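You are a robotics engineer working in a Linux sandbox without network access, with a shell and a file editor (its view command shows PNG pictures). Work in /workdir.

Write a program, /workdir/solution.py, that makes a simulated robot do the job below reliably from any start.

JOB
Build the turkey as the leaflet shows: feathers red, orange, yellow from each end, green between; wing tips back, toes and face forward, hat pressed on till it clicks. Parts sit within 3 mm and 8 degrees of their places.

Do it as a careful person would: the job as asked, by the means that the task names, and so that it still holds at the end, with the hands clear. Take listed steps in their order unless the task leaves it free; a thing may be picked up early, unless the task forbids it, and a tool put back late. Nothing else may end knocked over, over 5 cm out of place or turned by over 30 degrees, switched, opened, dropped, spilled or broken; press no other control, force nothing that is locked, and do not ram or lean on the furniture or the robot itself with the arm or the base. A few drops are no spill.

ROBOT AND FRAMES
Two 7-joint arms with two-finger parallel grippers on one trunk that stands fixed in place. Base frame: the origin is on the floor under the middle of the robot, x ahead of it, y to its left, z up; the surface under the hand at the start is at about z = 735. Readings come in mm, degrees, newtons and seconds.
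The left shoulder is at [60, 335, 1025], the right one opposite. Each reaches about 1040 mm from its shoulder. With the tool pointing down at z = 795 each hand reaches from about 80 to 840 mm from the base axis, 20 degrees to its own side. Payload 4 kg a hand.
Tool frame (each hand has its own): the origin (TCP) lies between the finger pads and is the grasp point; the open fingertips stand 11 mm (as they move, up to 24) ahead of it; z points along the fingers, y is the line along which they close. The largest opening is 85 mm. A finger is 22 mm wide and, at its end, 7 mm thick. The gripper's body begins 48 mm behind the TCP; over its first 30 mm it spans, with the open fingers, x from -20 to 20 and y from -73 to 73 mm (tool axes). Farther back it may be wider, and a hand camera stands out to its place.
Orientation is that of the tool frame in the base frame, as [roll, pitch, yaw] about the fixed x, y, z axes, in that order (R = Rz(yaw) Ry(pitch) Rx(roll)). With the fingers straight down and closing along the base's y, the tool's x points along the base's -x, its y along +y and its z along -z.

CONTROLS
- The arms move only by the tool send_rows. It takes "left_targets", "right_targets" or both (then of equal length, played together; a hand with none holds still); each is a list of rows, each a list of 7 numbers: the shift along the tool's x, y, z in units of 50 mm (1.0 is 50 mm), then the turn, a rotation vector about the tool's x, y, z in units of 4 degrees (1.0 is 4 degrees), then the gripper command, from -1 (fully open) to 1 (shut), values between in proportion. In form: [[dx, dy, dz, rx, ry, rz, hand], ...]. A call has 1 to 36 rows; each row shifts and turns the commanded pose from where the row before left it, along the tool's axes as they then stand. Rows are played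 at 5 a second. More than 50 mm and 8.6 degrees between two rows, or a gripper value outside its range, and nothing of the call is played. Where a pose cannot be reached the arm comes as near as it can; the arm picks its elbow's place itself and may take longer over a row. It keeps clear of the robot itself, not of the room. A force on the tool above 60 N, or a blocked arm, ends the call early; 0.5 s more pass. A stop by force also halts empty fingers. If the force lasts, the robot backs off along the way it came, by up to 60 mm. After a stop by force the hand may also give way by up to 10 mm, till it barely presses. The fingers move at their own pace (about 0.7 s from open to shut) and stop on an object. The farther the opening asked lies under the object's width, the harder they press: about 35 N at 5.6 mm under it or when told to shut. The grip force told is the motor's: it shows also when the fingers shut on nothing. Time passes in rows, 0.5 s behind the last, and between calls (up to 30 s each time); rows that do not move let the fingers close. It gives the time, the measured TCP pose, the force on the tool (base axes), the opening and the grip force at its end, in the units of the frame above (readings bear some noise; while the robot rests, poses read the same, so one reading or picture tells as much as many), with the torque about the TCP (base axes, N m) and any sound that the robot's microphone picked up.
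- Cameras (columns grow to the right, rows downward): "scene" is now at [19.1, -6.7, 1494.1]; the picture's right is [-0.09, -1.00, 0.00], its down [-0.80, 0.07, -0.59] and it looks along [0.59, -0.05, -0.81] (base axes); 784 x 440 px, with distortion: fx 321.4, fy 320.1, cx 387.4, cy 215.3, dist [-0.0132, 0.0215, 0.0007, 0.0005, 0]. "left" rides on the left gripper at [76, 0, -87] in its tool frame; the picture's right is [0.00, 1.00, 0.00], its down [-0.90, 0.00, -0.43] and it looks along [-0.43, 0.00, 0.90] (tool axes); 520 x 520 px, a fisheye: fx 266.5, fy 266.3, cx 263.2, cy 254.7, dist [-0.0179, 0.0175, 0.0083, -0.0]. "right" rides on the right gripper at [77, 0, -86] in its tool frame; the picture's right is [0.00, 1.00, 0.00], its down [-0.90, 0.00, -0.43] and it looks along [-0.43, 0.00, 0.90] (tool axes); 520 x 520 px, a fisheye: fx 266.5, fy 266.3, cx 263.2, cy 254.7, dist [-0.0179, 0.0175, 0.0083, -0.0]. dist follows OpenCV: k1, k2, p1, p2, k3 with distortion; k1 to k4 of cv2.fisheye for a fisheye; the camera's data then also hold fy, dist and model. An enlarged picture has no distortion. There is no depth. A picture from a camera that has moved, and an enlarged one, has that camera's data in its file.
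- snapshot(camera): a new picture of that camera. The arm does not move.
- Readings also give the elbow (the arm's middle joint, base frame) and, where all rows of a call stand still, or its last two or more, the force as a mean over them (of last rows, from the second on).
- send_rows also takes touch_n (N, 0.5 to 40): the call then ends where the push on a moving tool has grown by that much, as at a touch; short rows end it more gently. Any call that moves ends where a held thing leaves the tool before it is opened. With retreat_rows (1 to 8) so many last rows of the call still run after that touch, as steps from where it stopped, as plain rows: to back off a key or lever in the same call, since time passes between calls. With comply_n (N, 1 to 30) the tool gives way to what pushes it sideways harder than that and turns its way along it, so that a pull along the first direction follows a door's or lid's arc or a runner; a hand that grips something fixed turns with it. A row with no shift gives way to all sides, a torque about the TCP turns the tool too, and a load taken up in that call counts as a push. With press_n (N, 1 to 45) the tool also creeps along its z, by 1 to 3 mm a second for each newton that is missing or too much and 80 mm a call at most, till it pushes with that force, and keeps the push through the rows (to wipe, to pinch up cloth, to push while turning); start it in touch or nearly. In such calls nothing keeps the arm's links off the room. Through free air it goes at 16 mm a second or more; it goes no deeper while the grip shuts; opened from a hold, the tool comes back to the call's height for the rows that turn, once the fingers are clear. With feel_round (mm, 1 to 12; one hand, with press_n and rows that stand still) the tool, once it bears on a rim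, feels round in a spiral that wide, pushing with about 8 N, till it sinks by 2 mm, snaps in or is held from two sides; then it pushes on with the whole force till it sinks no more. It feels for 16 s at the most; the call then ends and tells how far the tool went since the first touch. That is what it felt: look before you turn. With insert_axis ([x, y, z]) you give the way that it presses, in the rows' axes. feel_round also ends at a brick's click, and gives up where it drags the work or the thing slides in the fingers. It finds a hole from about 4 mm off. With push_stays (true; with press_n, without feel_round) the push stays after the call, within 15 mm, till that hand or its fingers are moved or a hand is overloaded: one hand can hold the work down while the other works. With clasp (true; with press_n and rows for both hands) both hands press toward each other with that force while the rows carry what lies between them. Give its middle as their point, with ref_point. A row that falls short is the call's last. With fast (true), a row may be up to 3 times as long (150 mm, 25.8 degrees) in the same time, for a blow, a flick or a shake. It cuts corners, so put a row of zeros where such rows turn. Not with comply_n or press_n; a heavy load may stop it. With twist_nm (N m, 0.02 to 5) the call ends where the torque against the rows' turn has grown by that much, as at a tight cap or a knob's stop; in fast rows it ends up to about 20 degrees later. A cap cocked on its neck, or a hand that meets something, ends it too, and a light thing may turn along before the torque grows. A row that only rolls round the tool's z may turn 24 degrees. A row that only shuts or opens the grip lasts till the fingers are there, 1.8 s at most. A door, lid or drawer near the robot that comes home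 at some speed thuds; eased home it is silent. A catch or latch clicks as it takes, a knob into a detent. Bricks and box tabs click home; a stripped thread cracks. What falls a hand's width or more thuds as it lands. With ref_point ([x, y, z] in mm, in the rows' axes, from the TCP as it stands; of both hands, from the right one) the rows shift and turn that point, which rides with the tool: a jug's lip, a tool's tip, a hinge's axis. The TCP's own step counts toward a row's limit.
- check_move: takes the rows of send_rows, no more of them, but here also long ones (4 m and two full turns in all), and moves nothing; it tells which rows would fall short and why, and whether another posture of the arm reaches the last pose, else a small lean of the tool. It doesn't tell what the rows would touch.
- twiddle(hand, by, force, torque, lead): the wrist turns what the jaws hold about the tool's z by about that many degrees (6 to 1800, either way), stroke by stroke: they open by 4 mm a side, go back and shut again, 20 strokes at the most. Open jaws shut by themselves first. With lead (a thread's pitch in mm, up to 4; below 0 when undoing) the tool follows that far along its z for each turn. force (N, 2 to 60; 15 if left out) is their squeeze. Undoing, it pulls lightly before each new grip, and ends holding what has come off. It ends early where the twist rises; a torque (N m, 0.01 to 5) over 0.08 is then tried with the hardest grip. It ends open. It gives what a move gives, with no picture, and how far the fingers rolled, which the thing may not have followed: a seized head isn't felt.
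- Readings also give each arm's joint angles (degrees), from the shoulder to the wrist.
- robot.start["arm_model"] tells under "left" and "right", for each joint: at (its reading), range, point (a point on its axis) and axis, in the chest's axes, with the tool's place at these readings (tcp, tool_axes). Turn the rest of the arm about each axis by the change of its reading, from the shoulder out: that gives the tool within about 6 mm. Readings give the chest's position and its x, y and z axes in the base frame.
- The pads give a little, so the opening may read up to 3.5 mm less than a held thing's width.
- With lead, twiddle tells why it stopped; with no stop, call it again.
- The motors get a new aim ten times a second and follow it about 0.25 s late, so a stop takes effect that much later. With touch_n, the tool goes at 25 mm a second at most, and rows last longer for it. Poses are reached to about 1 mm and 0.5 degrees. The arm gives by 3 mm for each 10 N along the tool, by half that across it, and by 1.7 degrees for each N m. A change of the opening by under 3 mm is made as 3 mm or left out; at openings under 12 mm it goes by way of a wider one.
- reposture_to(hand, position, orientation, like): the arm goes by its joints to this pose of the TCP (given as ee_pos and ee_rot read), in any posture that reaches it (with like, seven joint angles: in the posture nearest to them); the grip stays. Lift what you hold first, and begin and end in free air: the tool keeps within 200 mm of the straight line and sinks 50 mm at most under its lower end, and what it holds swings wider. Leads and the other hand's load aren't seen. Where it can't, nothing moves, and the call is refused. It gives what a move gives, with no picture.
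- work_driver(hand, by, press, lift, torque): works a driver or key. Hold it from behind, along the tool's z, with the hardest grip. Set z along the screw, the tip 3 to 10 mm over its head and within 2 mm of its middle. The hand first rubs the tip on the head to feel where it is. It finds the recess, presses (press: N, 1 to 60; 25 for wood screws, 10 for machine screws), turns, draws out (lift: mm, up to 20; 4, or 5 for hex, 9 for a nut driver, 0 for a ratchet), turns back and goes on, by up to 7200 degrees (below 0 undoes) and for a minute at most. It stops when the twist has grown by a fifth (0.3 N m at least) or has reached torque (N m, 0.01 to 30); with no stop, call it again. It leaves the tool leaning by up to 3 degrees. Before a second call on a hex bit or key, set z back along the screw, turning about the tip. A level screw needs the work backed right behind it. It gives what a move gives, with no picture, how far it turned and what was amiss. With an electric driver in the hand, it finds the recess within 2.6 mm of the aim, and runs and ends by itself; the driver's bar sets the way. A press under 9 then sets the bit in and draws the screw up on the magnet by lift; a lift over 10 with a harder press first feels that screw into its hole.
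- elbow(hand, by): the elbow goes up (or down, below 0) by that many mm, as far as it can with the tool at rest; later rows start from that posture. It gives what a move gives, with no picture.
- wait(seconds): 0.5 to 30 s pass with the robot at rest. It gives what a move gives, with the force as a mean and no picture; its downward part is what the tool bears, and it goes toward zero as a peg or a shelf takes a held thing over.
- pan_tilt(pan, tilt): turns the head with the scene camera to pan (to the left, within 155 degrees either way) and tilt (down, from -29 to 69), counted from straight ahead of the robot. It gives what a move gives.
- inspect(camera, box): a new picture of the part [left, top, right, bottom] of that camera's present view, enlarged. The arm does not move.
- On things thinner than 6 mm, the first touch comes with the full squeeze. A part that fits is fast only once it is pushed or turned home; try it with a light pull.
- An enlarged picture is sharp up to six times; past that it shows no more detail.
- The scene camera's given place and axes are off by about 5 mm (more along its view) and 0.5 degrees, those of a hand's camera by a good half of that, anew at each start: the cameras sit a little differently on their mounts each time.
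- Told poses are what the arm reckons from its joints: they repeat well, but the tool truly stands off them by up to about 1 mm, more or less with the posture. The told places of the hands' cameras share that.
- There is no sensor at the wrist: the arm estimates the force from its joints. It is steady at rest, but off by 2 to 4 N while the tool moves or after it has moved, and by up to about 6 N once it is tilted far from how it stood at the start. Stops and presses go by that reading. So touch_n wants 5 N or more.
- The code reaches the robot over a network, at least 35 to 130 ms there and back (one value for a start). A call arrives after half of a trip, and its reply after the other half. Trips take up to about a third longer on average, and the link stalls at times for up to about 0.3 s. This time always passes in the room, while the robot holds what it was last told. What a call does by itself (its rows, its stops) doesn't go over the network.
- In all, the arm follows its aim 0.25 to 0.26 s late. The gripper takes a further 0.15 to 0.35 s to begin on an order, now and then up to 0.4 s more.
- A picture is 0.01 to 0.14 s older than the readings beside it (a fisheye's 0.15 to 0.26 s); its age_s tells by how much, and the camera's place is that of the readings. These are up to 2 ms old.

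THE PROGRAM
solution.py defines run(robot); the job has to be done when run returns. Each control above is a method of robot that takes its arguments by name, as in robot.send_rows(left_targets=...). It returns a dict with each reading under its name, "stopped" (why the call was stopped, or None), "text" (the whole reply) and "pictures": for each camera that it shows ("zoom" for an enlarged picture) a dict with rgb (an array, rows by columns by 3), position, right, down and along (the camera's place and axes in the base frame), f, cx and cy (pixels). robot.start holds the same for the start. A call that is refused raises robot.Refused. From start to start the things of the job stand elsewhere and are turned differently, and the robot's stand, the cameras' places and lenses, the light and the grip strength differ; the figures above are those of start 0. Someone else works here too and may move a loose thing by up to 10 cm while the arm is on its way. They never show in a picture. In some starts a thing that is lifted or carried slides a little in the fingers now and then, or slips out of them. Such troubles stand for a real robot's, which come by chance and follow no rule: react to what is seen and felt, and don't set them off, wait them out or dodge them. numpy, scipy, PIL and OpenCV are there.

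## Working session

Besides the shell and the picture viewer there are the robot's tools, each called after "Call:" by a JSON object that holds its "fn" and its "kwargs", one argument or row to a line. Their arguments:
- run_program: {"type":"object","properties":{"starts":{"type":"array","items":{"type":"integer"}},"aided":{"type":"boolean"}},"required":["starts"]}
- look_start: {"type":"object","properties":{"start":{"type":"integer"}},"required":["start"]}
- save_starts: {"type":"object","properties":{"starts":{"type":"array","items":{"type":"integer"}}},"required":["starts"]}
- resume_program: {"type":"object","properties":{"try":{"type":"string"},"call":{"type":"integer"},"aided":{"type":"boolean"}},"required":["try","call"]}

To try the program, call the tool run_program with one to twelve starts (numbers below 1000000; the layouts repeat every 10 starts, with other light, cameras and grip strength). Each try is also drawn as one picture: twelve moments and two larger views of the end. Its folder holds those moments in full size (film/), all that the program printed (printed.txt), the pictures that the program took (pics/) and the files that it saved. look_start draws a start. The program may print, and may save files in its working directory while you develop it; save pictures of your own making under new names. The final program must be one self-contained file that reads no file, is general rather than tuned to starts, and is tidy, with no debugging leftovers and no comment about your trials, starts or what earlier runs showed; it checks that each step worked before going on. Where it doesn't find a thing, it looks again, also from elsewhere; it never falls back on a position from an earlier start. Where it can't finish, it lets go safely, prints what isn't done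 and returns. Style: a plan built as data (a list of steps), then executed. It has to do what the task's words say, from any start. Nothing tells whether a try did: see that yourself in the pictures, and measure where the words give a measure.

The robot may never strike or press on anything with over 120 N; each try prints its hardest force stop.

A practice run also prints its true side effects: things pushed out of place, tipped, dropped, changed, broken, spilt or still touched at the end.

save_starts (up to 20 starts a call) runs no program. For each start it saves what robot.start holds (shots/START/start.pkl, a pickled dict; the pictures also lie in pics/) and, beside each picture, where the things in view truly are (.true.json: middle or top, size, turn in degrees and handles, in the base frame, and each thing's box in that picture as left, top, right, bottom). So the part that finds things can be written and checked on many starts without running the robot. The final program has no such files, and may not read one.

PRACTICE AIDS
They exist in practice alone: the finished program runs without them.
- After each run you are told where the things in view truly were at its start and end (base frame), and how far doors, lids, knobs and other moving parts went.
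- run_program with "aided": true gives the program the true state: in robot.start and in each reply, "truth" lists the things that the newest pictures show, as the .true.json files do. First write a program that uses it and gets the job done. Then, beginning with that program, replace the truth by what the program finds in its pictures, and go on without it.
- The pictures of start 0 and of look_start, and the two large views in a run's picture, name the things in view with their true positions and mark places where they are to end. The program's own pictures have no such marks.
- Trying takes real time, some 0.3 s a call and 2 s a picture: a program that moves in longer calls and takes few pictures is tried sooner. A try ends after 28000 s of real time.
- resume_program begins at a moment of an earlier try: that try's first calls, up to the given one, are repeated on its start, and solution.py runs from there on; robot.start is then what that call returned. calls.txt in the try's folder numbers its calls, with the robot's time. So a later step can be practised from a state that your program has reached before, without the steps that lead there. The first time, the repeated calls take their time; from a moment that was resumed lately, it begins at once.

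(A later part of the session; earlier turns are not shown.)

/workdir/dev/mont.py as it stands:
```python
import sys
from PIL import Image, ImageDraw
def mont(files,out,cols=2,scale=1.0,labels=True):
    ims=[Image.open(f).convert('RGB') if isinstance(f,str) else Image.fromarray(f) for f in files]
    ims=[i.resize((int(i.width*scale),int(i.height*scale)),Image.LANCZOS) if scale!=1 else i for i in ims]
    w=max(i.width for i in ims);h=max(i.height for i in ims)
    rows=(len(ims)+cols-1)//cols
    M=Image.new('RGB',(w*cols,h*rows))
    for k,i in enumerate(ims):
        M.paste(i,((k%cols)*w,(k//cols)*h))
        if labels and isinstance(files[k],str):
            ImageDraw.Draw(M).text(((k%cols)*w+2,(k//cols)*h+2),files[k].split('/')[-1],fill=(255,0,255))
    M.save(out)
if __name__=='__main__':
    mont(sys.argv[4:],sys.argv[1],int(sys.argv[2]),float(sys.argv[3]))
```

Call:
{"fn": "run_program", "kwargs": {
  "starts": [0,1,2,3,4,5,6,7,8,9],
  "aided": true
}}

```text
start 0: the program ran to its end; ended at 14 s after 14 calls; force stops 0; side effects: none; picture: runs/008_start0/film.png
truly, at the start (base frame, mm): log slice middle [613.0, -93.0, 768.0], turned -92.0 degrees; tail block middle [709.0, 172.0, 789.0], turned -75.0 degrees; tail feather middle [567.0, 117.0, 788.0], turned -109.0 degrees; tail feather middle [613.0, 77.0, 788.0], turned -109.0 degrees; tail feather middle [552.0, 75.0, 788.0], turned -109.0 degrees; tail feather middle [598.0, 36.0, 788.0], turned -109.0 degrees; tail feather middle [641.0, 161.0, 788.0], turned -109.0 degrees; tail feather middle [581.0, 158.0, 788.0], turned -109.0 degrees; tail feather middle [627.0, 119.0, 788.0], turned -109.0 degrees; turkey foot middle [670.0, -230.0, 740.0], turned 65.0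 degrees; leg bead middle [904.0, -368.0, 744.0], turned 94.0 degrees; turkey wing middle [526.0, -227.0, 751.0], turned 126.0 degrees; turkey foot middle [707.0, -429.0, 740.0], turned -26.0 degrees; leg bead middle [466.0, -225.0, 744.0], turned -2.0 degrees; turkey wing middle [635.0, -283.0, 751.0], turned -18.0 degrees; turkey body middle [433.0, -39.0, 774.0], turned 108.0 degrees
truly, at the end (base frame, mm): log slice middle [613.0, -93.0, 768.0], turned -92.0 degrees; tail block middle [709.0, 172.0, 789.0], turned -75.0 degrees; tail feather middle [567.0, 117.0, 788.0], turned -109.0 degrees; tail feather middle [613.0, 77.0, 788.0], turned -109.0 degrees; tail feather middle [552.0, 75.0, 788.0], turned -109.0 degrees; tail feather middle [598.0, 36.0, 788.0], turned -109.0 degrees; tail feather middle [641.0, 161.0, 788.0], turned -109.0 degrees; tail feather middle [581.0, 158.0, 788.0], turned -109.0 degrees; tail feather middle [627.0, 119.0, 788.0], turned -109.0 degrees; turkey foot middle [670.0, -230.0, 740.0], turned 65.0 degrees; leg bead middle [904.0, -368.0, 744.0], turned 94.0 degrees; turkey wing middle [526.0, -227.0, 751.0], turned 126.0 degrees; turkey foot middle [707.0, -429.0, 740.0], turned -26.0 degrees; leg bead middle [466.0, -225.0, 744.0], turned -2.0 degrees; turkey wing middle [635.0, -283.0, 751.0], turned -18.0 degrees; turkey body middle [433.0, -39.0, 774.0], turned 108.0 degrees
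left (np.float64(575.0440138383981), np.float64(76.3928896261364), np.float64(134.8399092048389)) [3.8, 34.9, -34.6, 77.2, 19.7, 74.0, 141.1]
None [ 0.15  0.16 -0.3   0.3  -0.1  -0.1 ] [-43.2, 1.9, -0.7, 105.9, 0.1, 72.5, 112.6] (np.float64(449.90128245512363), np.float64(77.08248737386273), np.float64(85.00379710606826))
right (np.float64(521.2760368824136), np.float64(81.12380223925453), np.float64(-151.0502007171009)) [-44.7, 35.9, -85.7, 89.4, 35.8, 87.9, 138.6]
None [-0.01 -0.32  0.3   0.1  -0.2   0.2 ] [-111.8, 14.1, -82.3, 104.5, 14.4, 74.1, 95.9] (np.float64(450.0880562777394), np.float64(77.06138733140843), np.float64(-85.05587504272525))
1152.9 (443, 784, 3)
1165.1 (443, 784, 3)
715.7 (443, 784, 3)
791.8 (443, 784, 3)
377.9 (520, 520, 3)
20.0 989.5 (520, 520, 3)
377.9 (520, 520, 3)
20.4 989.5 (520, 520, 3)

start 1: the program ran to its end; ended at 15 s after 14 calls; force stops 0; side effects: none; picture: runs/008_start1/film.png
truly, at the start (base frame, mm): log slice middle [632.0, 39.0, 768.0], turned -80.0 degrees; tail block middle [796.0, 352.0, 789.0], turned -90.0 degrees; tail feather middle [479.0, 272.0, 788.0], turned -119.0 degrees; tail feather middle [517.0, 226.0, 788.0], turned -119.0 degrees; tail feather middle [457.0, 233.0, 788.0], turned -119.0 degrees; tail feather middle [496.0, 187.0, 788.0], turned -119.0 degrees; tail feather middle [559.0, 303.0, 788.0], turned -119.0 degrees; tail feather middle [500.0, 310.0, 788.0], turned -119.0 degrees; tail feather middle [538.0, 264.0, 788.0], turned -119.0 degrees; turkey foot middle [574.0, -118.0, 740.0], turned -126.0 degrees; leg bead middle [501.0, -34.0, 744.0], turned -157.0 degrees; turkey wing middle [721.0, -129.0, 751.0], turned 151.0 degrees; turkey foot middle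 [584.0, -236.0, 740.0], turned -150.0 degrees; leg bead middle [608.0, -351.0, 744.0], turned -167.0 degrees; turkey wing middle [502.0, -182.0, 751.0], turned 126.0 degrees; turkey body middle [470.0, 85.0, 774.0], turned 22.0 degrees
truly, at the end (base frame, mm): log slice middle [632.0, 39.0, 768.0], turned -80.0 degrees; tail block middle [796.0, 352.0, 789.0], turned -90.0 degrees; tail feather middle [479.0, 272.0, 788.0], turned -119.0 degrees; tail feather middle [517.0, 226.0, 788.0], turned -119.0 degrees; tail feather middle [457.0, 233.0, 788.0], turned -119.0 degrees; tail feather middle [496.0, 187.0, 788.0], turned -119.0 degrees; tail feather middle [559.0, 303.0, 788.0], turned -119.0 degrees; tail feather middle [500.0, 310.0, 788.0], turned -119.0 degrees; tail feather middle [538.0, 264.0, 788.0], turned -119.0 degrees; turkey foot middle [574.0, -118.0, 740.0], turned -126.0 degrees; leg bead middle [501.0, -34.0, 744.0], turned -157.0 degrees; turkey wing middle [721.0, -129.0, 751.0], turned 151.0 degrees; turkey foot middle [584.0, -236.0, 740.0], turned -150.0 degrees; leg bead middle [608.0, -351.0, 744.0], turned -167.0 degrees; turkey wing middle [502.0, -182.0, 751.0], turned 126.0 degrees; turkey body middle [470.0, 85.0, 774.0], turned 22.0 degrees
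left (np.float64(549.887665793582), np.float64(86.78402933748922), np.float64(150.79826057881795)) [-29.3, 19.9, -51.4, 83.1, 15.5, 84.5, 158.1]
None [ 0.27  0.73  0.3  -0.2   0.1  -0.2 ] [-62.1, 2.2, -20.2, 105.6, 0.8, 72.0, 111.8] (np.float64(450.0924309811177), np.float64(77.09307460754297), np.float64(85.04234040301414))
right (np.float64(562.4558660955819), np.float64(82.74877079528201), np.float64(-127.01654652059295)) [9.9, 23.9, -32.4, 80.4, 12.8, 79.4, 137.6]
None [ 0.41 -0.04  0.4   0.1  -0.    0.2 ] [-35.7, 1.4, 7.2, 106.3, -0.2, 72.2, 113.2] (np.float64(449.99897887516516), np.float64(77.09233159250813), np.float64(-85.01191987668282))
1149.7 (443, 784, 3)
1166.4 (443, 784, 3)
715.9 (443, 784, 3)
795.5 (443, 784, 3)
377.9 (520, 520, 3)
20.5 989.5 (520, 520, 3)
377.9 (520, 520, 3)
20.5 989.5 (520, 520, 3)

start 2: the program ran to its end; ended at 14 s after 14 calls; force stops 0; side effects: none; picture: runs/008_start2/film.png
truly, at the start (base frame, mm): log slice middle [668.0, 42.0, 768.0], turned 82.0 degrees; tail block middle [745.0, 223.0, 789.0], turned -74.0 degrees; tail feather middle [573.0, 281.0, 788.0], turned -97.0 degrees; tail feather middle [626.0, 253.0, 788.0], turned -97.0 degrees; tail feather middle [568.0, 237.0, 788.0], turned -97.0 degrees; tail feather middle [621.0, 209.0, 788.0], turned -97.0 degrees; tail feather middle [637.0, 340.0, 788.0], turned -97.0 degrees; tail feather middle [578.0, 325.0, 788.0], turned -97.0 degrees; tail feather middle [631.0, 296.0, 788.0], turned -97.0 degrees; turkey foot middle [471.0, -155.0, 740.0], turned -178.0 degrees; leg bead middle [536.0, -147.0, 744.0], turned 1.0 degrees; turkey wing middle [794.0, -288.0, 751.0], turned -21.0 degrees; turkey foot middle [679.0, -256.0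, 740.0], turned 62.0 degrees; leg bead middle [917.0, -130.0, 744.0], turned 69.0 degrees; turkey wing middle [692.0, -339.0, 751.0], turned 44.0 degrees; turkey body middle [613.0, -146.0, 774.0], turned -110.0 degrees
truly, at the end (base frame, mm): log slice middle [668.0, 42.0, 768.0], turned 82.0 degrees; tail block middle [745.0, 223.0, 789.0], turned -74.0 degrees; tail feather middle [573.0, 281.0, 788.0], turned -97.0 degrees; tail feather middle [626.0, 253.0, 788.0], turned -97.0 degrees; tail feather middle [568.0, 237.0, 788.0], turned -97.0 degrees; tail feather middle [621.0, 209.0, 788.0], turned -97.0 degrees; tail feather middle [637.0, 340.0, 788.0], turned -97.0 degrees; tail feather middle [578.0, 325.0, 788.0], turned -97.0 degrees; tail feather middle [631.0, 296.0, 788.0], turned -97.0 degrees; turkey foot middle [471.0, -155.0, 740.0], turned -178.0 degrees; leg bead middle [536.0, -147.0, 744.0], turned 1.0 degrees; turkey wing middle [794.0, -288.0, 751.0], turned -21.0 degrees; turkey foot middle [679.0, -256.0, 740.0], turned 62.0 degrees; leg bead middle [917.0, -130.0, 744.0], turned 69.0 degrees; turkey wing middle [692.0, -339.0, 751.0], turned 44.0 degrees; turkey body middle [613.0, -146.0, 774.0], turned -110.0 degrees
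left (np.float64(542.884741849507), np.float64(83.62361850357229), np.float64(148.52570222141685)) [-30.2, 24.3, -58.3, 84.7, 20.7, 82.5, 151.6]
None [ 0.16  0.16 -0.3  -0.1  -0.3  -0.1 ] [-69.5, 2.7, -27.7, 105.4, 1.1, 72.2, 111.6] (np.float64(450.02018005370957), np.float64(77.06341809932333), np.float64(85.03293831692585))
right (np.float64(558.9113682452934), np.float64(81.1475090244723), np.float64(-142.34853277639704)) [-20.0, 33.3, -61.3, 80.7, 29.0, 82.8, 139.2]
None [-0.26 -0.44  0.3  -0.2   0.1   0.2 ] [-74.5, 3.2, -33.6, 105.0, 2.0, 72.5, 110.5] (np.float64(449.9272026451753), np.float64(77.06380113517318), np.float64(-85.00294252359343))
1146.1 (443, 784, 3)
1163.5 (443, 784, 3)
711.0 (443, 784, 3)
790.7 (443, 784, 3)
377.9 (520, 520, 3)
20.1 989.5 (520, 520, 3)
377.9 (520, 520, 3)
20.4 989.5 (520, 520, 3)

start 3: the program ran to its end; ended at 15 s after 14 calls; force stops 0; side effects: none; picture: runs/008_start3/film.png
truly, at the start (base frame, mm): log slice middle [630.0, 51.0, 768.0], turned -85.0 degrees; tail block middle [717.0, 340.0, 789.0], turned -83.0 degrees; tail feather middle [586.0, 250.0, 788.0], turned -74.0 degrees; tail feather middle [646.0, 244.0, 788.0], turned -74.0 degrees; tail feather middle [598.0, 208.0, 788.0], turned -74.0 degrees; tail feather middle [658.0, 202.0, 788.0], turned -74.0 degrees; tail feather middle [622.0, 329.0, 788.0], turned -74.0 degrees; tail feather middle [574.0, 293.0, 788.0], turned -74.0 degrees; tail feather middle [634.0, 287.0, 788.0], turned -74.0 degrees; turkey foot middle [707.0, -242.0, 740.0], turned 76.0 degrees; leg bead middle [858.0, -145.0, 744.0], turned 132.0 degrees; turkey wing middle [466.0, 19.0, 751.0], turned -153.0 degrees; turkey foot middle [803.0,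 -237.0, 740.0], turned 166.0 degrees; leg bead middle [607.0, -257.0, 744.0], turned -143.0 degrees; turkey wing middle [550.0, -274.0, 751.0], turned 118.0 degrees; turkey body middle [737.0, -367.0, 774.0], turned -148.0 degrees
truly, at the end (base frame, mm): log slice middle [630.0, 51.0, 768.0], turned -85.0 degrees; tail block middle [717.0, 340.0, 789.0], turned -83.0 degrees; tail feather middle [586.0, 250.0, 788.0], turned -74.0 degrees; tail feather middle [646.0, 244.0, 788.0], turned -74.0 degrees; tail feather middle [598.0, 208.0, 788.0], turned -74.0 degrees; tail feather middle [658.0, 202.0, 788.0], turned -74.0 degrees; tail feather middle [622.0, 329.0, 788.0], turned -74.0 degrees; tail feather middle [574.0, 293.0, 788.0], turned -74.0 degrees; tail feather middle [634.0, 287.0, 788.0], turned -74.0 degrees; turkey foot middle [707.0, -242.0, 740.0], turned 76.0 degrees; leg bead middle [858.0, -145.0, 744.0], turned 132.0 degrees; turkey wing middle [466.0, 19.0, 751.0], turned -153.0 degrees; turkey foot middle [803.0, -237.0, 740.0], turned 166.0 degrees; leg bead middle [607.0, -257.0, 744.0], turned -143.0 degrees; turkey wing middle [550.0, -274.0, 751.0], turned 118.0 degrees; turkey body middle [737.0, -367.0, 774.0], turned -148.0 degrees
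left (np.float64(526.7536674799208), np.float64(81.66739827669844), np.float64(150.2870520378403)) [-40.0, 27.8, -71.1, 88.2, 26.4, 82.8, 147.7]
None [-0.16  0.15 -0.3  -0.1  -0.2   0.1 ] [-86.6, 4.0, -46.2, 105.0, 2.8, 72.2, 109.6] (np.float64(450.0203199289408), np.float64(77.05708650790056), np.float64(85.03047524215498))
right (np.float64(542.94163306415), np.float64(85.06144109323843), np.float64(-132.67363245461476)) [-7.7, 18.4, -44.5, 84.9, 12.9, 81.9, 142.8]
None [ 0.34 -0.23  0.1   0.2  -0.2  -0.  ] [-48.8, 1.8, -6.1, 106.0, 0.0, 72.1, 112.7] (np.float64(449.92698113021214), np.float64(77.07806832872949), np.float64(-85.00848797629804))
1148.5 (443, 784, 3)
1167.4 (443, 784, 3)
718.5 (443, 784, 3)
792.4 (443, 784, 3)
377.9 (520, 520, 3)
19.6 989.5 (520, 520, 3)
377.9 (520, 520, 3)
20.0 989.5 (520, 520, 3)

start 4: the program ran to its end; ended at 16 s after 14 calls; force stops 0; side effects: none; picture: runs/008_start4/film.png
truly, at the start (base frame, mm): log slice middle [623.0, -74.0, 768.0], turned -109.0 degrees; tail block middle [732.0, 288.0, 789.0], turned -93.0 degrees; tail feather middle [450.0, 184.0, 788.0], turned -56.0 degrees; tail feather middle [509.0, 197.0, 788.0], turned -56.0 degrees; tail feather middle [475.0, 147.0, 788.0], turned -56.0 degrees; tail feather middle [534.0, 160.0, 788.0], turned -56.0 degrees; tail feather middle [461.0, 270.0, 788.0], turned -56.0 degrees; tail feather middle [426.0, 221.0, 788.0], turned -56.0 degrees; tail feather middle [485.0, 233.0, 788.0], turned -56.0 degrees; turkey foot middle [545.0, -226.0, 740.0], turned 101.0 degrees; leg bead middle [637.0, -419.0, 744.0], turned 132.0 degrees; turkey wing middle [444.0, -55.0, 751.0], turned 97.0 degrees; turkey foot middle [699.0, -357.0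, 740.0], turned 163.0 degrees; leg bead middle [551.0, -352.0, 744.0], turned 153.0 degrees; turkey wing middle [632.0, -260.0, 751.0], turned -161.0 degrees; turkey body middle [467.0, -394.0, 774.0], turned 90.0 degrees
truly, at the end (base frame, mm): log slice middle [623.0, -74.0, 768.0], turned -109.0 degrees; tail block middle [732.0, 288.0, 789.0], turned -93.0 degrees; tail feather middle [450.0, 184.0, 788.0], turned -56.0 degrees; tail feather middle [509.0, 197.0, 788.0], turned -56.0 degrees; tail feather middle [475.0, 147.0, 788.0], turned -56.0 degrees; tail feather middle [534.0, 160.0, 788.0], turned -56.0 degrees; tail feather middle [461.0, 270.0, 788.0], turned -56.0 degrees; tail feather middle [426.0, 221.0, 788.0], turned -56.0 degrees; tail feather middle [485.0, 233.0, 788.0], turned -56.0 degrees; turkey foot middle [545.0, -226.0, 740.0], turned 101.0 degrees; leg bead middle [637.0, -419.0, 744.0], turned 132.0 degrees; turkey wing middle [444.0, -55.0, 751.0], turned 97.0 degrees; turkey foot middle [699.0, -357.0, 740.0], turned 163.0 degrees; leg bead middle [551.0, -352.0, 744.0], turned 153.0 degrees; turkey wing middle [632.0, -260.0, 751.0], turned -161.0 degrees; turkey body middle [467.0, -394.0, 774.0], turned 90.0 degrees
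left (np.float64(526.0664028952546), np.float64(85.1509926193992), np.float64(135.9970595670728)) [-9.5, 12.4, -37.2, 88.9, 7.6, 81.3, 151.7]
None [ 0.44 -0.05 -0.1  -0.1  -0.2  -0.2 ] [-44.2, 1.6, -1.3, 106.2, -0.2, 72.1, 113.2] (np.float64(449.7827610261522), np.float64(77.04812987067635), np.float64(85.00107915735349))
right (np.float64(557.3332104475846), np.float64(86.37864126887906), np.float64(-148.58403614162629)) [-33.8, 31.0, -73.4, 81.0, 29.6, 89.3, 142.7]
None [-0.03 -0.1  -0.9  -0.3  -0.1   0.1 ] [-91.4, 5.1, -52.2, 104.8, 4.2, 72.5, 108.0] (np.float64(449.87617635846937), np.float64(77.02055849087802), np.float64(-85.0204980587206))
1151.3 (443, 784, 3)
1168.8 (443, 784, 3)
714.7 (443, 784, 3)
791.0 (443, 784, 3)
377.9 (520, 520, 3)
19.7 989.5 (520, 520, 3)
377.9 (520, 520, 3)
19.7 989.5 (520, 520, 3)

start 5: the program ran to its end; ended at 16 s after 14 calls; force stops 0; side effects: none; picture: runs/008_start5/film.png
truly, at the start (base frame, mm): log slice middle [718.0, -160.0, 768.0], turned -176.0 degrees; tail block middle [800.0, 181.0, 789.0], turned -80.0 degrees; tail feather middle [669.0, 150.0, 788.0], turned -102.0 degrees; tail feather middle [719.0, 117.0, 788.0], turned -102.0 degrees; tail feather middle [660.0, 107.0, 788.0], turned -102.0 degrees; tail feather middle [710.0, 74.0, 788.0], turned -102.0 degrees; tail feather middle [737.0, 203.0, 788.0], turned -102.0 degrees; tail feather middle [678.0, 193.0, 788.0], turned -102.0 degrees; tail feather middle [728.0, 160.0, 788.0], turned -102.0 degrees; turkey foot middle [754.0, -422.0, 740.0], turned 59.0 degrees; leg bead middle [689.0, -576.0, 744.0], turned 149.0 degrees; turkey wing middle [946.0, -366.0, 751.0], turned -154.0 degrees; turkey foot middle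 [753.0, -354.0, 740.0], turned 150.0 degrees; leg bead middle [826.0, -376.0, 744.0], turned 143.0 degrees; turkey wing middle [662.0, -397.0, 751.0], turned 90.0 degrees; turkey body middle [564.0, 67.0, 774.0], turned 63.0 degrees
truly, at the end (base frame, mm): log slice middle [718.0, -160.0, 768.0], turned -176.0 degrees; tail block middle [800.0, 181.0, 789.0], turned -80.0 degrees; tail feather middle [669.0, 150.0, 788.0], turned -102.0 degrees; tail feather middle [719.0, 117.0, 788.0], turned -102.0 degrees; tail feather middle [660.0, 107.0, 788.0], turned -102.0 degrees; tail feather middle [710.0, 74.0, 788.0], turned -102.0 degrees; tail feather middle [737.0, 203.0, 788.0], turned -102.0 degrees; tail feather middle [678.0, 193.0, 788.0], turned -102.0 degrees; tail feather middle [728.0, 160.0, 788.0], turned -102.0 degrees; turkey foot middle [754.0, -422.0, 740.0], turned 59.0 degrees; leg bead middle [689.0, -576.0, 744.0], turned 149.0 degrees; turkey wing middle [946.0, -366.0, 751.0], turned -154.0 degrees; turkey foot middle [753.0, -354.0, 740.0], turned 150.0 degrees; leg bead middle [826.0, -376.0, 744.0], turned 143.0 degrees; turkey wing middle [662.0, -397.0, 751.0], turned 90.0 degrees; turkey body middle [564.0, 67.0, 774.0], turned 63.0 degrees
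left (np.float64(660.0071514886439), np.float64(96.82533627170616), np.float64(136.62752803015485)) [19.5, 34.9, -19.9, 52.3, 11.3, 94.4, 144.7]
None [ 0.07 -0.19 -0.3  -0.1  -0.2   0.  ] [-27.3, 1.2, 16.1, 106.6, -0.6, 72.2, 113.5] (np.float64(449.90134745232535), np.float64(77.05586829235808), np.float64(85.01705158628813))
right (np.float64(527.0974741484223), np.float64(73.7792985686665), np.float64(-159.8450255558578)) [39.8, 37.3, 75.7, 91.3, -36.6, 80.3, -140.4]
None [ 0.35  0.09 -0.6  -0.1   0.1   0.2 ] [12.9, 56.8, 127.9, 107.6, -44.2, 108.9, -175.4] (np.float64(449.90152228867663), np.float64(77.03873021940676), np.float64(-85.01038949694866))
1144.5 (443, 784, 3)
1170.7 (443, 784, 3)
713.0 (443, 784, 3)
791.5 (443, 784, 3)
377.9 (520, 520, 3)
20.0 989.5 (520, 520, 3)
377.9 (520, 520, 3)
20.3 989.5 (520, 520, 3)

start 6: the program ran to its end; ended at 15 s after 14 calls; force stops 0; side effects: none; picture: runs/008_start6/film.png
truly, at the start (base frame, mm): log slice middle [605.0, -3.0, 768.0], turned -89.0 degrees; tail block middle [710.0, 287.0, 789.0], turned -72.0 degrees; tail feather middle [525.0, 206.0, 788.0], turned -108.0 degrees; tail feather middle [571.0, 168.0, 788.0], turned -108.0 degrees; tail feather middle [511.0, 164.0, 788.0], turned -108.0 degrees; tail feather middle [557.0, 126.0, 788.0], turned -108.0 degrees; tail feather middle [598.0, 251.0, 788.0], turned -108.0 degrees; tail feather middle [538.0, 248.0, 788.0], turned -108.0 degrees; tail feather middle [585.0, 209.0, 788.0], turned -108.0 degrees; turkey foot middle [593.0, -143.0, 740.0], turned -25.0 degrees; leg bead middle [364.0, -98.0, 744.0], turned -54.0 degrees; turkey wing middle [508.0, -134.0, 751.0], turned 155.0 degrees; turkey foot middle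 [471.0, -462.0, 740.0], turned -169.0 degrees; leg bead middle [650.0, -159.0, 744.0], turned 167.0 degrees; turkey wing middle [577.0, -348.0, 751.0], turned -112.0 degrees; turkey body middle [343.0, -206.0, 774.0], turned -44.0 degrees
truly, at the end (base frame, mm): log slice middle [605.0, -3.0, 768.0], turned -89.0 degrees; tail block middle [710.0, 287.0, 789.0], turned -72.0 degrees; tail feather middle [525.0, 206.0, 788.0], turned -108.0 degrees; tail feather middle [571.0, 168.0, 788.0], turned -108.0 degrees; tail feather middle [511.0, 164.0, 788.0], turned -108.0 degrees; tail feather middle [557.0, 126.0, 788.0], turned -108.0 degrees; tail feather middle [598.0, 251.0, 788.0], turned -108.0 degrees; tail feather middle [538.0, 248.0, 788.0], turned -108.0 degrees; tail feather middle [585.0, 209.0, 788.0], turned -108.0 degrees; turkey foot middle [593.0, -143.0, 740.0], turned -25.0 degrees; leg bead middle [364.0, -98.0, 744.0], turned -54.0 degrees; turkey wing middle [508.0, -134.0, 751.0], turned 155.0 degrees; turkey foot middle [471.0, -462.0, 740.0], turned -169.0 degrees; leg bead middle [650.0, -159.0, 744.0], turned 167.0 degrees; turkey wing middle [577.0, -348.0, 751.0], turned -112.0 degrees; turkey body middle [343.0, -206.0, 774.0], turned -44.0 degrees
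left (np.float64(526.578945240193), np.float64(83.47621811463596), np.float64(134.1155393528773)) [-2.4, 13.7, -31.2, 88.9, 7.2, 79.4, 150.5]
None [ 0.09  0.04  1.1  -0.1  -0.   -0.1 ] [-38.1, 1.4, 4.8, 106.2, -0.2, 72.4, 113.0] (np.float64(449.92236215202576), np.float64(77.07705417862833), np.float64(85.03394606925173))
right (np.float64(562.6493417108926), np.float64(83.83261255073315), np.float64(-144.21289610893774)) [-23.2, 31.7, -63.5, 79.6, 28.2, 85.5, 141.1]
None [-0.02 -0.63 -0.5   0.1   0.1   0.1 ] [-77.0, 3.2, -36.0, 105.3, 2.0, 72.0, 110.5] (np.float64(449.9224670812617), np.float64(77.06638692499862), np.float64(-85.02980171199195))
1149.4 (443, 784, 3)
1161.9 (443, 784, 3)
711.0 (443, 784, 3)
792.1 (443, 784, 3)
377.9 (520, 520, 3)
19.6 989.5 (520, 520, 3)
377.9 (520, 520, 3)
20.4 989.5 (520, 520, 3)

start 7: the program ran to its end; ended at 15 s after 14 calls; force stops 0; side effects: none; picture: runs/008_start7/film.png
truly, at the start (base frame, mm): log slice middle [674.0, -44.0, 768.0], turned -116.0 degrees; tail block middle [816.0, 284.0, 789.0], turned -96.0 degrees; tail feather middle [582.0, 208.0, 788.0], turned -107.0 degrees; tail feather middle [629.0, 171.0, 788.0], turned -107.0 degrees; tail feather middle [569.0, 166.0, 788.0], turned -107.0 degrees; tail feather middle [617.0, 129.0, 788.0], turned -107.0 degrees; tail feather middle [654.0, 256.0, 788.0], turned -107.0 degrees; tail feather middle [594.0, 250.0, 788.0], turned -107.0 degrees; tail feather middle [642.0, 213.0, 788.0], turned -107.0 degrees; turkey foot middle [736.0, -291.0, 740.0], turned -61.0 degrees; leg bead middle [758.0, -224.0, 744.0], turned -167.0 degrees; turkey wing middle [888.0, -271.0, 751.0], turned 53.0 degrees; turkey foot middle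 [678.0, -215.0, 740.0], turned -139.0 degrees; leg bead middle [424.0, -143.0, 744.0], turned -169.0 degrees; turkey wing middle [603.0, -378.0, 751.0], turned -94.0 degrees; turkey body middle [589.0, -233.0, 774.0], turned 37.0 degrees
truly, at the end (base frame, mm): log slice middle [674.0, -44.0, 768.0], turned -116.0 degrees; tail block middle [816.0, 284.0, 789.0], turned -96.0 degrees; tail feather middle [582.0, 208.0, 788.0], turned -107.0 degrees; tail feather middle [629.0, 171.0, 788.0], turned -107.0 degrees; tail feather middle [569.0, 166.0, 788.0], turned -107.0 degrees; tail feather middle [617.0, 129.0, 788.0], turned -107.0 degrees; tail feather middle [654.0, 256.0, 788.0], turned -107.0 degrees; tail feather middle [594.0, 250.0, 788.0], turned -107.0 degrees; tail feather middle [642.0, 213.0, 788.0], turned -107.0 degrees; turkey foot middle [736.0, -291.0, 740.0], turned -61.0 degrees; leg bead middle [758.0, -224.0, 744.0], turned -167.0 degrees; turkey wing middle [888.0, -271.0, 751.0], turned 53.0 degrees; turkey foot middle [678.0, -215.0, 740.0], turned -139.0 degrees; leg bead middle [424.0, -143.0, 744.0], turned -169.0 degrees; turkey wing middle [603.0, -378.0, 751.0], turned -94.0 degrees; turkey body middle [589.0, -233.0, 774.0], turned 37.0 degrees
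left (np.float64(551.2860824775466), np.float64(83.07443487487137), np.float64(129.26702966389416)) [7.1, 20.3, -30.5, 83.1, 10.3, 79.4, 142.1]
None [-0.23  0.34  0.6  -0.1   0.1  -0.  ] [-34.7, 1.3, 8.0, 106.3, -0.1, 72.2, 112.7] (np.float64(449.9690572201306), np.float64(77.07547379128665), np.float64(85.04839790737222))
right (np.float64(536.1663169955805), np.float64(80.70069764600382), np.float64(-147.02516283652923)) [-34.9, 35.6, -77.7, 85.9, 34.8, 86.1, 137.3]
None [-0.15  0.16  0.5   0.2  -0.1  -0.  ] [-106.1, 7.7, -69.7, 104.8, 7.4, 72.5, 104.4] (np.float64(449.87612754588486), np.float64(77.05024301804555), np.float64(-85.00845409186768))
1148.4 (443, 784, 3)
1161.3 (443, 784, 3)
713.2 (443, 784, 3)
789.7 (443, 784, 3)
377.9 (520, 520, 3)
20.0 989.5 (520, 520, 3)
377.9 (520, 520, 3)
20.0 989.5 (520, 520, 3)

start 8: the program ran to its end; ended at 15 s after 14 calls; force stops 0; side effects: none; picture: runs/008_start8/film.png
truly, at the start (base frame, mm): log slice middle [715.0, -49.0, 768.0], turned 83.0 degrees; tail block middle [790.0, 184.0, 789.0], turned -101.0 degrees; tail feather middle [602.0, 164.0, 788.0], turned -84.0 degrees; tail feather middle [660.0, 148.0, 788.0], turned -84.0 degrees; tail feather middle [607.0, 120.0, 788.0], turned -84.0 degrees; tail feather middle [665.0, 105.0, 788.0], turned -84.0 degrees; tail feather middle [650.0, 236.0, 788.0], turned -84.0 degrees; tail feather middle [597.0, 208.0, 788.0], turned -84.0 degrees; tail feather middle [655.0, 192.0, 788.0], turned -84.0 degrees; turkey foot middle [903.0, -475.0, 740.0], turned 166.0 degrees; leg bead middle [925.0, -390.0, 744.0], turned -139.0 degrees; turkey wing middle [837.0, -110.0, 751.0], turned -75.0 degrees; turkey foot middle [607.0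, -272.0, 740.0], turned 107.0 degrees; leg bead middle [493.0, -124.0, 744.0], turned 166.0 degrees; turkey wing middle [723.0, -323.0, 751.0], turned -25.0 degrees; turkey body middle [498.0, -283.0, 774.0], turned 4.0 degrees
truly, at the end (base frame, mm): log slice middle [715.0, -49.0, 768.0], turned 83.0 degrees; tail block middle [790.0, 184.0, 789.0], turned -101.0 degrees; tail feather middle [602.0, 164.0, 788.0], turned -84.0 degrees; tail feather middle [660.0, 148.0, 788.0], turned -84.0 degrees; tail feather middle [607.0, 120.0, 788.0], turned -84.0 degrees; tail feather middle [665.0, 105.0, 788.0], turned -84.0 degrees; tail feather middle [650.0, 236.0, 788.0], turned -84.0 degrees; tail feather middle [597.0, 208.0, 788.0], turned -84.0 degrees; tail feather middle [655.0, 192.0, 788.0], turned -84.0 degrees; turkey foot middle [903.0, -475.0, 740.0], turned 166.0 degrees; leg bead middle [925.0, -390.0, 744.0], turned -139.0 degrees; turkey wing middle [837.0, -110.0, 751.0], turned -75.0 degrees; turkey foot middle [607.0, -272.0, 740.0], turned 107.0 degrees; leg bead middle [493.0, -124.0, 744.0], turned 166.0 degrees; turkey wing middle [723.0, -323.0, 751.0], turned -25.0 degrees; turkey body middle [498.0, -283.0, 774.0], turned 4.0 degrees
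left (np.float64(571.3657559192317), np.float64(83.8716195199265), np.float64(142.44568309974835)) [-4.9, 25.0, -33.0, 78.2, 13.5, 80.7, 152.1]
None [ 0.8  -0.14 -0.6  -0.1  -0.1  -0.1 ] [-42.5, 1.7, 0.4, 106.2, -0.1, 72.1, 113.0] (np.float64(449.9179974395682), np.float64(77.08675194754454), np.float64(85.06355874999457))
right (np.float64(514.3794291794404), np.float64(75.71790399094428), np.float64(-146.1335424288587)) [-35.1, 33.9, -72.1, 90.9, 32.7, 79.3, 139.6]
None [-0.07 -0.19 -0.1   0.1  -0.2   0.2 ] [-93.1, 4.8, -53.6, 104.8, 3.9, 72.3, 108.6] (np.float64(449.82474236091156), np.float64(77.0598324359763), np.float64(-85.0229681262114))
1149.4 (443, 784, 3)
1165.9 (443, 784, 3)
715.9 (443, 784, 3)
791.6 (443, 784, 3)
377.9 (520, 520, 3)
19.5 989.5 (520, 520, 3)
377.9 (520, 520, 3)
20.4 989.5 (520, 520, 3)

start 9: the program ran to its end; ended at 15 s after 14 calls; force stops 0; side effects: none; picture: runs/008_start9/film.png
truly, at the start (base frame, mm): log slice middle [582.0, 61.0, 768.0], turned -87.0 degrees; tail block middle [727.0, 314.0, 789.0], turned -45.0 degrees; tail feather middle [536.0, 297.0, 788.0], turned -73.0 degrees; tail feather middle [596.0, 293.0, 788.0], turned -73.0 degrees; tail feather middle [549.0, 255.0, 788.0], turned -73.0 degrees; tail feather middle [609.0, 251.0, 788.0], turned -73.0 degrees; tail feather middle [569.0, 376.0, 788.0], turned -73.0 degrees; tail feather middle [522.0, 339.0, 788.0], turned -73.0 degrees; tail feather middle [582.0, 334.0, 788.0], turned -73.0 degrees; turkey foot middle [750.0, 60.0, 740.0], turned -151.0 degrees; leg bead middle [584.0, -233.0, 744.0], turned -170.0 degrees; turkey wing middle [637.0, -193.0, 751.0], turned -86.0 degrees; turkey foot middle [730.0, -198.0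, 740.0], turned 141.0 degrees; leg bead middle [776.0, -275.0, 744.0], turned 112.0 degrees; turkey wing middle [601.0, -307.0, 751.0], turned -148.0 degrees; turkey body middle [521.0, -104.0, 774.0], turned 8.0 degrees
truly, at the end (base frame, mm): log slice middle [582.0, 61.0, 768.0], turned -87.0 degrees; tail block middle [727.0, 314.0, 789.0], turned -45.0 degrees; tail feather middle [536.0, 297.0, 788.0], turned -73.0 degrees; tail feather middle [596.0, 293.0, 788.0], turned -73.0 degrees; tail feather middle [549.0, 255.0, 788.0], turned -73.0 degrees; tail feather middle [609.0, 251.0, 788.0], turned -73.0 degrees; tail feather middle [569.0, 376.0, 788.0], turned -73.0 degrees; tail feather middle [522.0, 339.0, 788.0], turned -73.0 degrees; tail feather middle [582.0, 334.0, 788.0], turned -73.0 degrees; turkey foot middle [750.0, 60.0, 740.0], turned -151.0 degrees; leg bead middle [584.0, -233.0, 744.0], turned -170.0 degrees; turkey wing middle [637.0, -193.0, 751.0], turned -86.0 degrees; turkey foot middle [730.0, -198.0, 740.0], turned 141.0 degrees; leg bead middle [776.0, -275.0, 744.0], turned 112.0 degrees; turkey wing middle [601.0, -307.0, 751.0], turned -148.0 degrees; turkey body middle [521.0, -104.0, 774.0], turned 8.0 degrees
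left (np.float64(531.979317394246), np.float64(74.18022530750271), np.float64(158.3919756756155)) [38.9, 34.8, 69.4, 90.0, -33.1, 78.3, -146.0]
None [-0.18 -0.38  0.6  -0.2   0.1  -0.1 ] [13.0, 56.8, 128.3, 107.6, -44.2, 109.1, -175.2] (np.float64(449.7483608104412), np.float64(77.03308460680856), np.float64(85.0405458045016))
right (np.float64(559.7380623869126), np.float64(75.82738462356303), np.float64(-137.0015704586475)) [-5.5, 34.3, -44.4, 80.7, 24.1, 74.7, 139.8]
None [ 0.21 -0.29 -0.5  -0.1  -0.2  -0.1 ] [-54.4, 2.2, -12.0, 105.7, 0.3, 72.3, 112.2] (np.float64(449.74803433806363), np.float64(77.05263790639474), np.float64(-85.0481475383591))
1152.1 (443, 784, 3)
1165.7 (443, 784, 3)
715.6 (443, 784, 3)
791.4 (443, 784, 3)
377.9 (520, 520, 3)
19.7 989.5 (520, 520, 3)
377.9 (520, 520, 3)
19.7 989.5 (520, 520, 3)
```

```bash
cd /workdir
python3 - <<'E'
import pickle,sys
sys.path.insert(0,'dev')
from mont import mont
ims=[]
for n in (5,9):
    L=pickle.load(open(f'runs/008_start{n}/log.pkl','rb'));ims+=[l['pic']['rgb'] for l in L[1:5]]
mont(ims,'dev/m.png',2,1.0)
E
```

```text
(no output)
```

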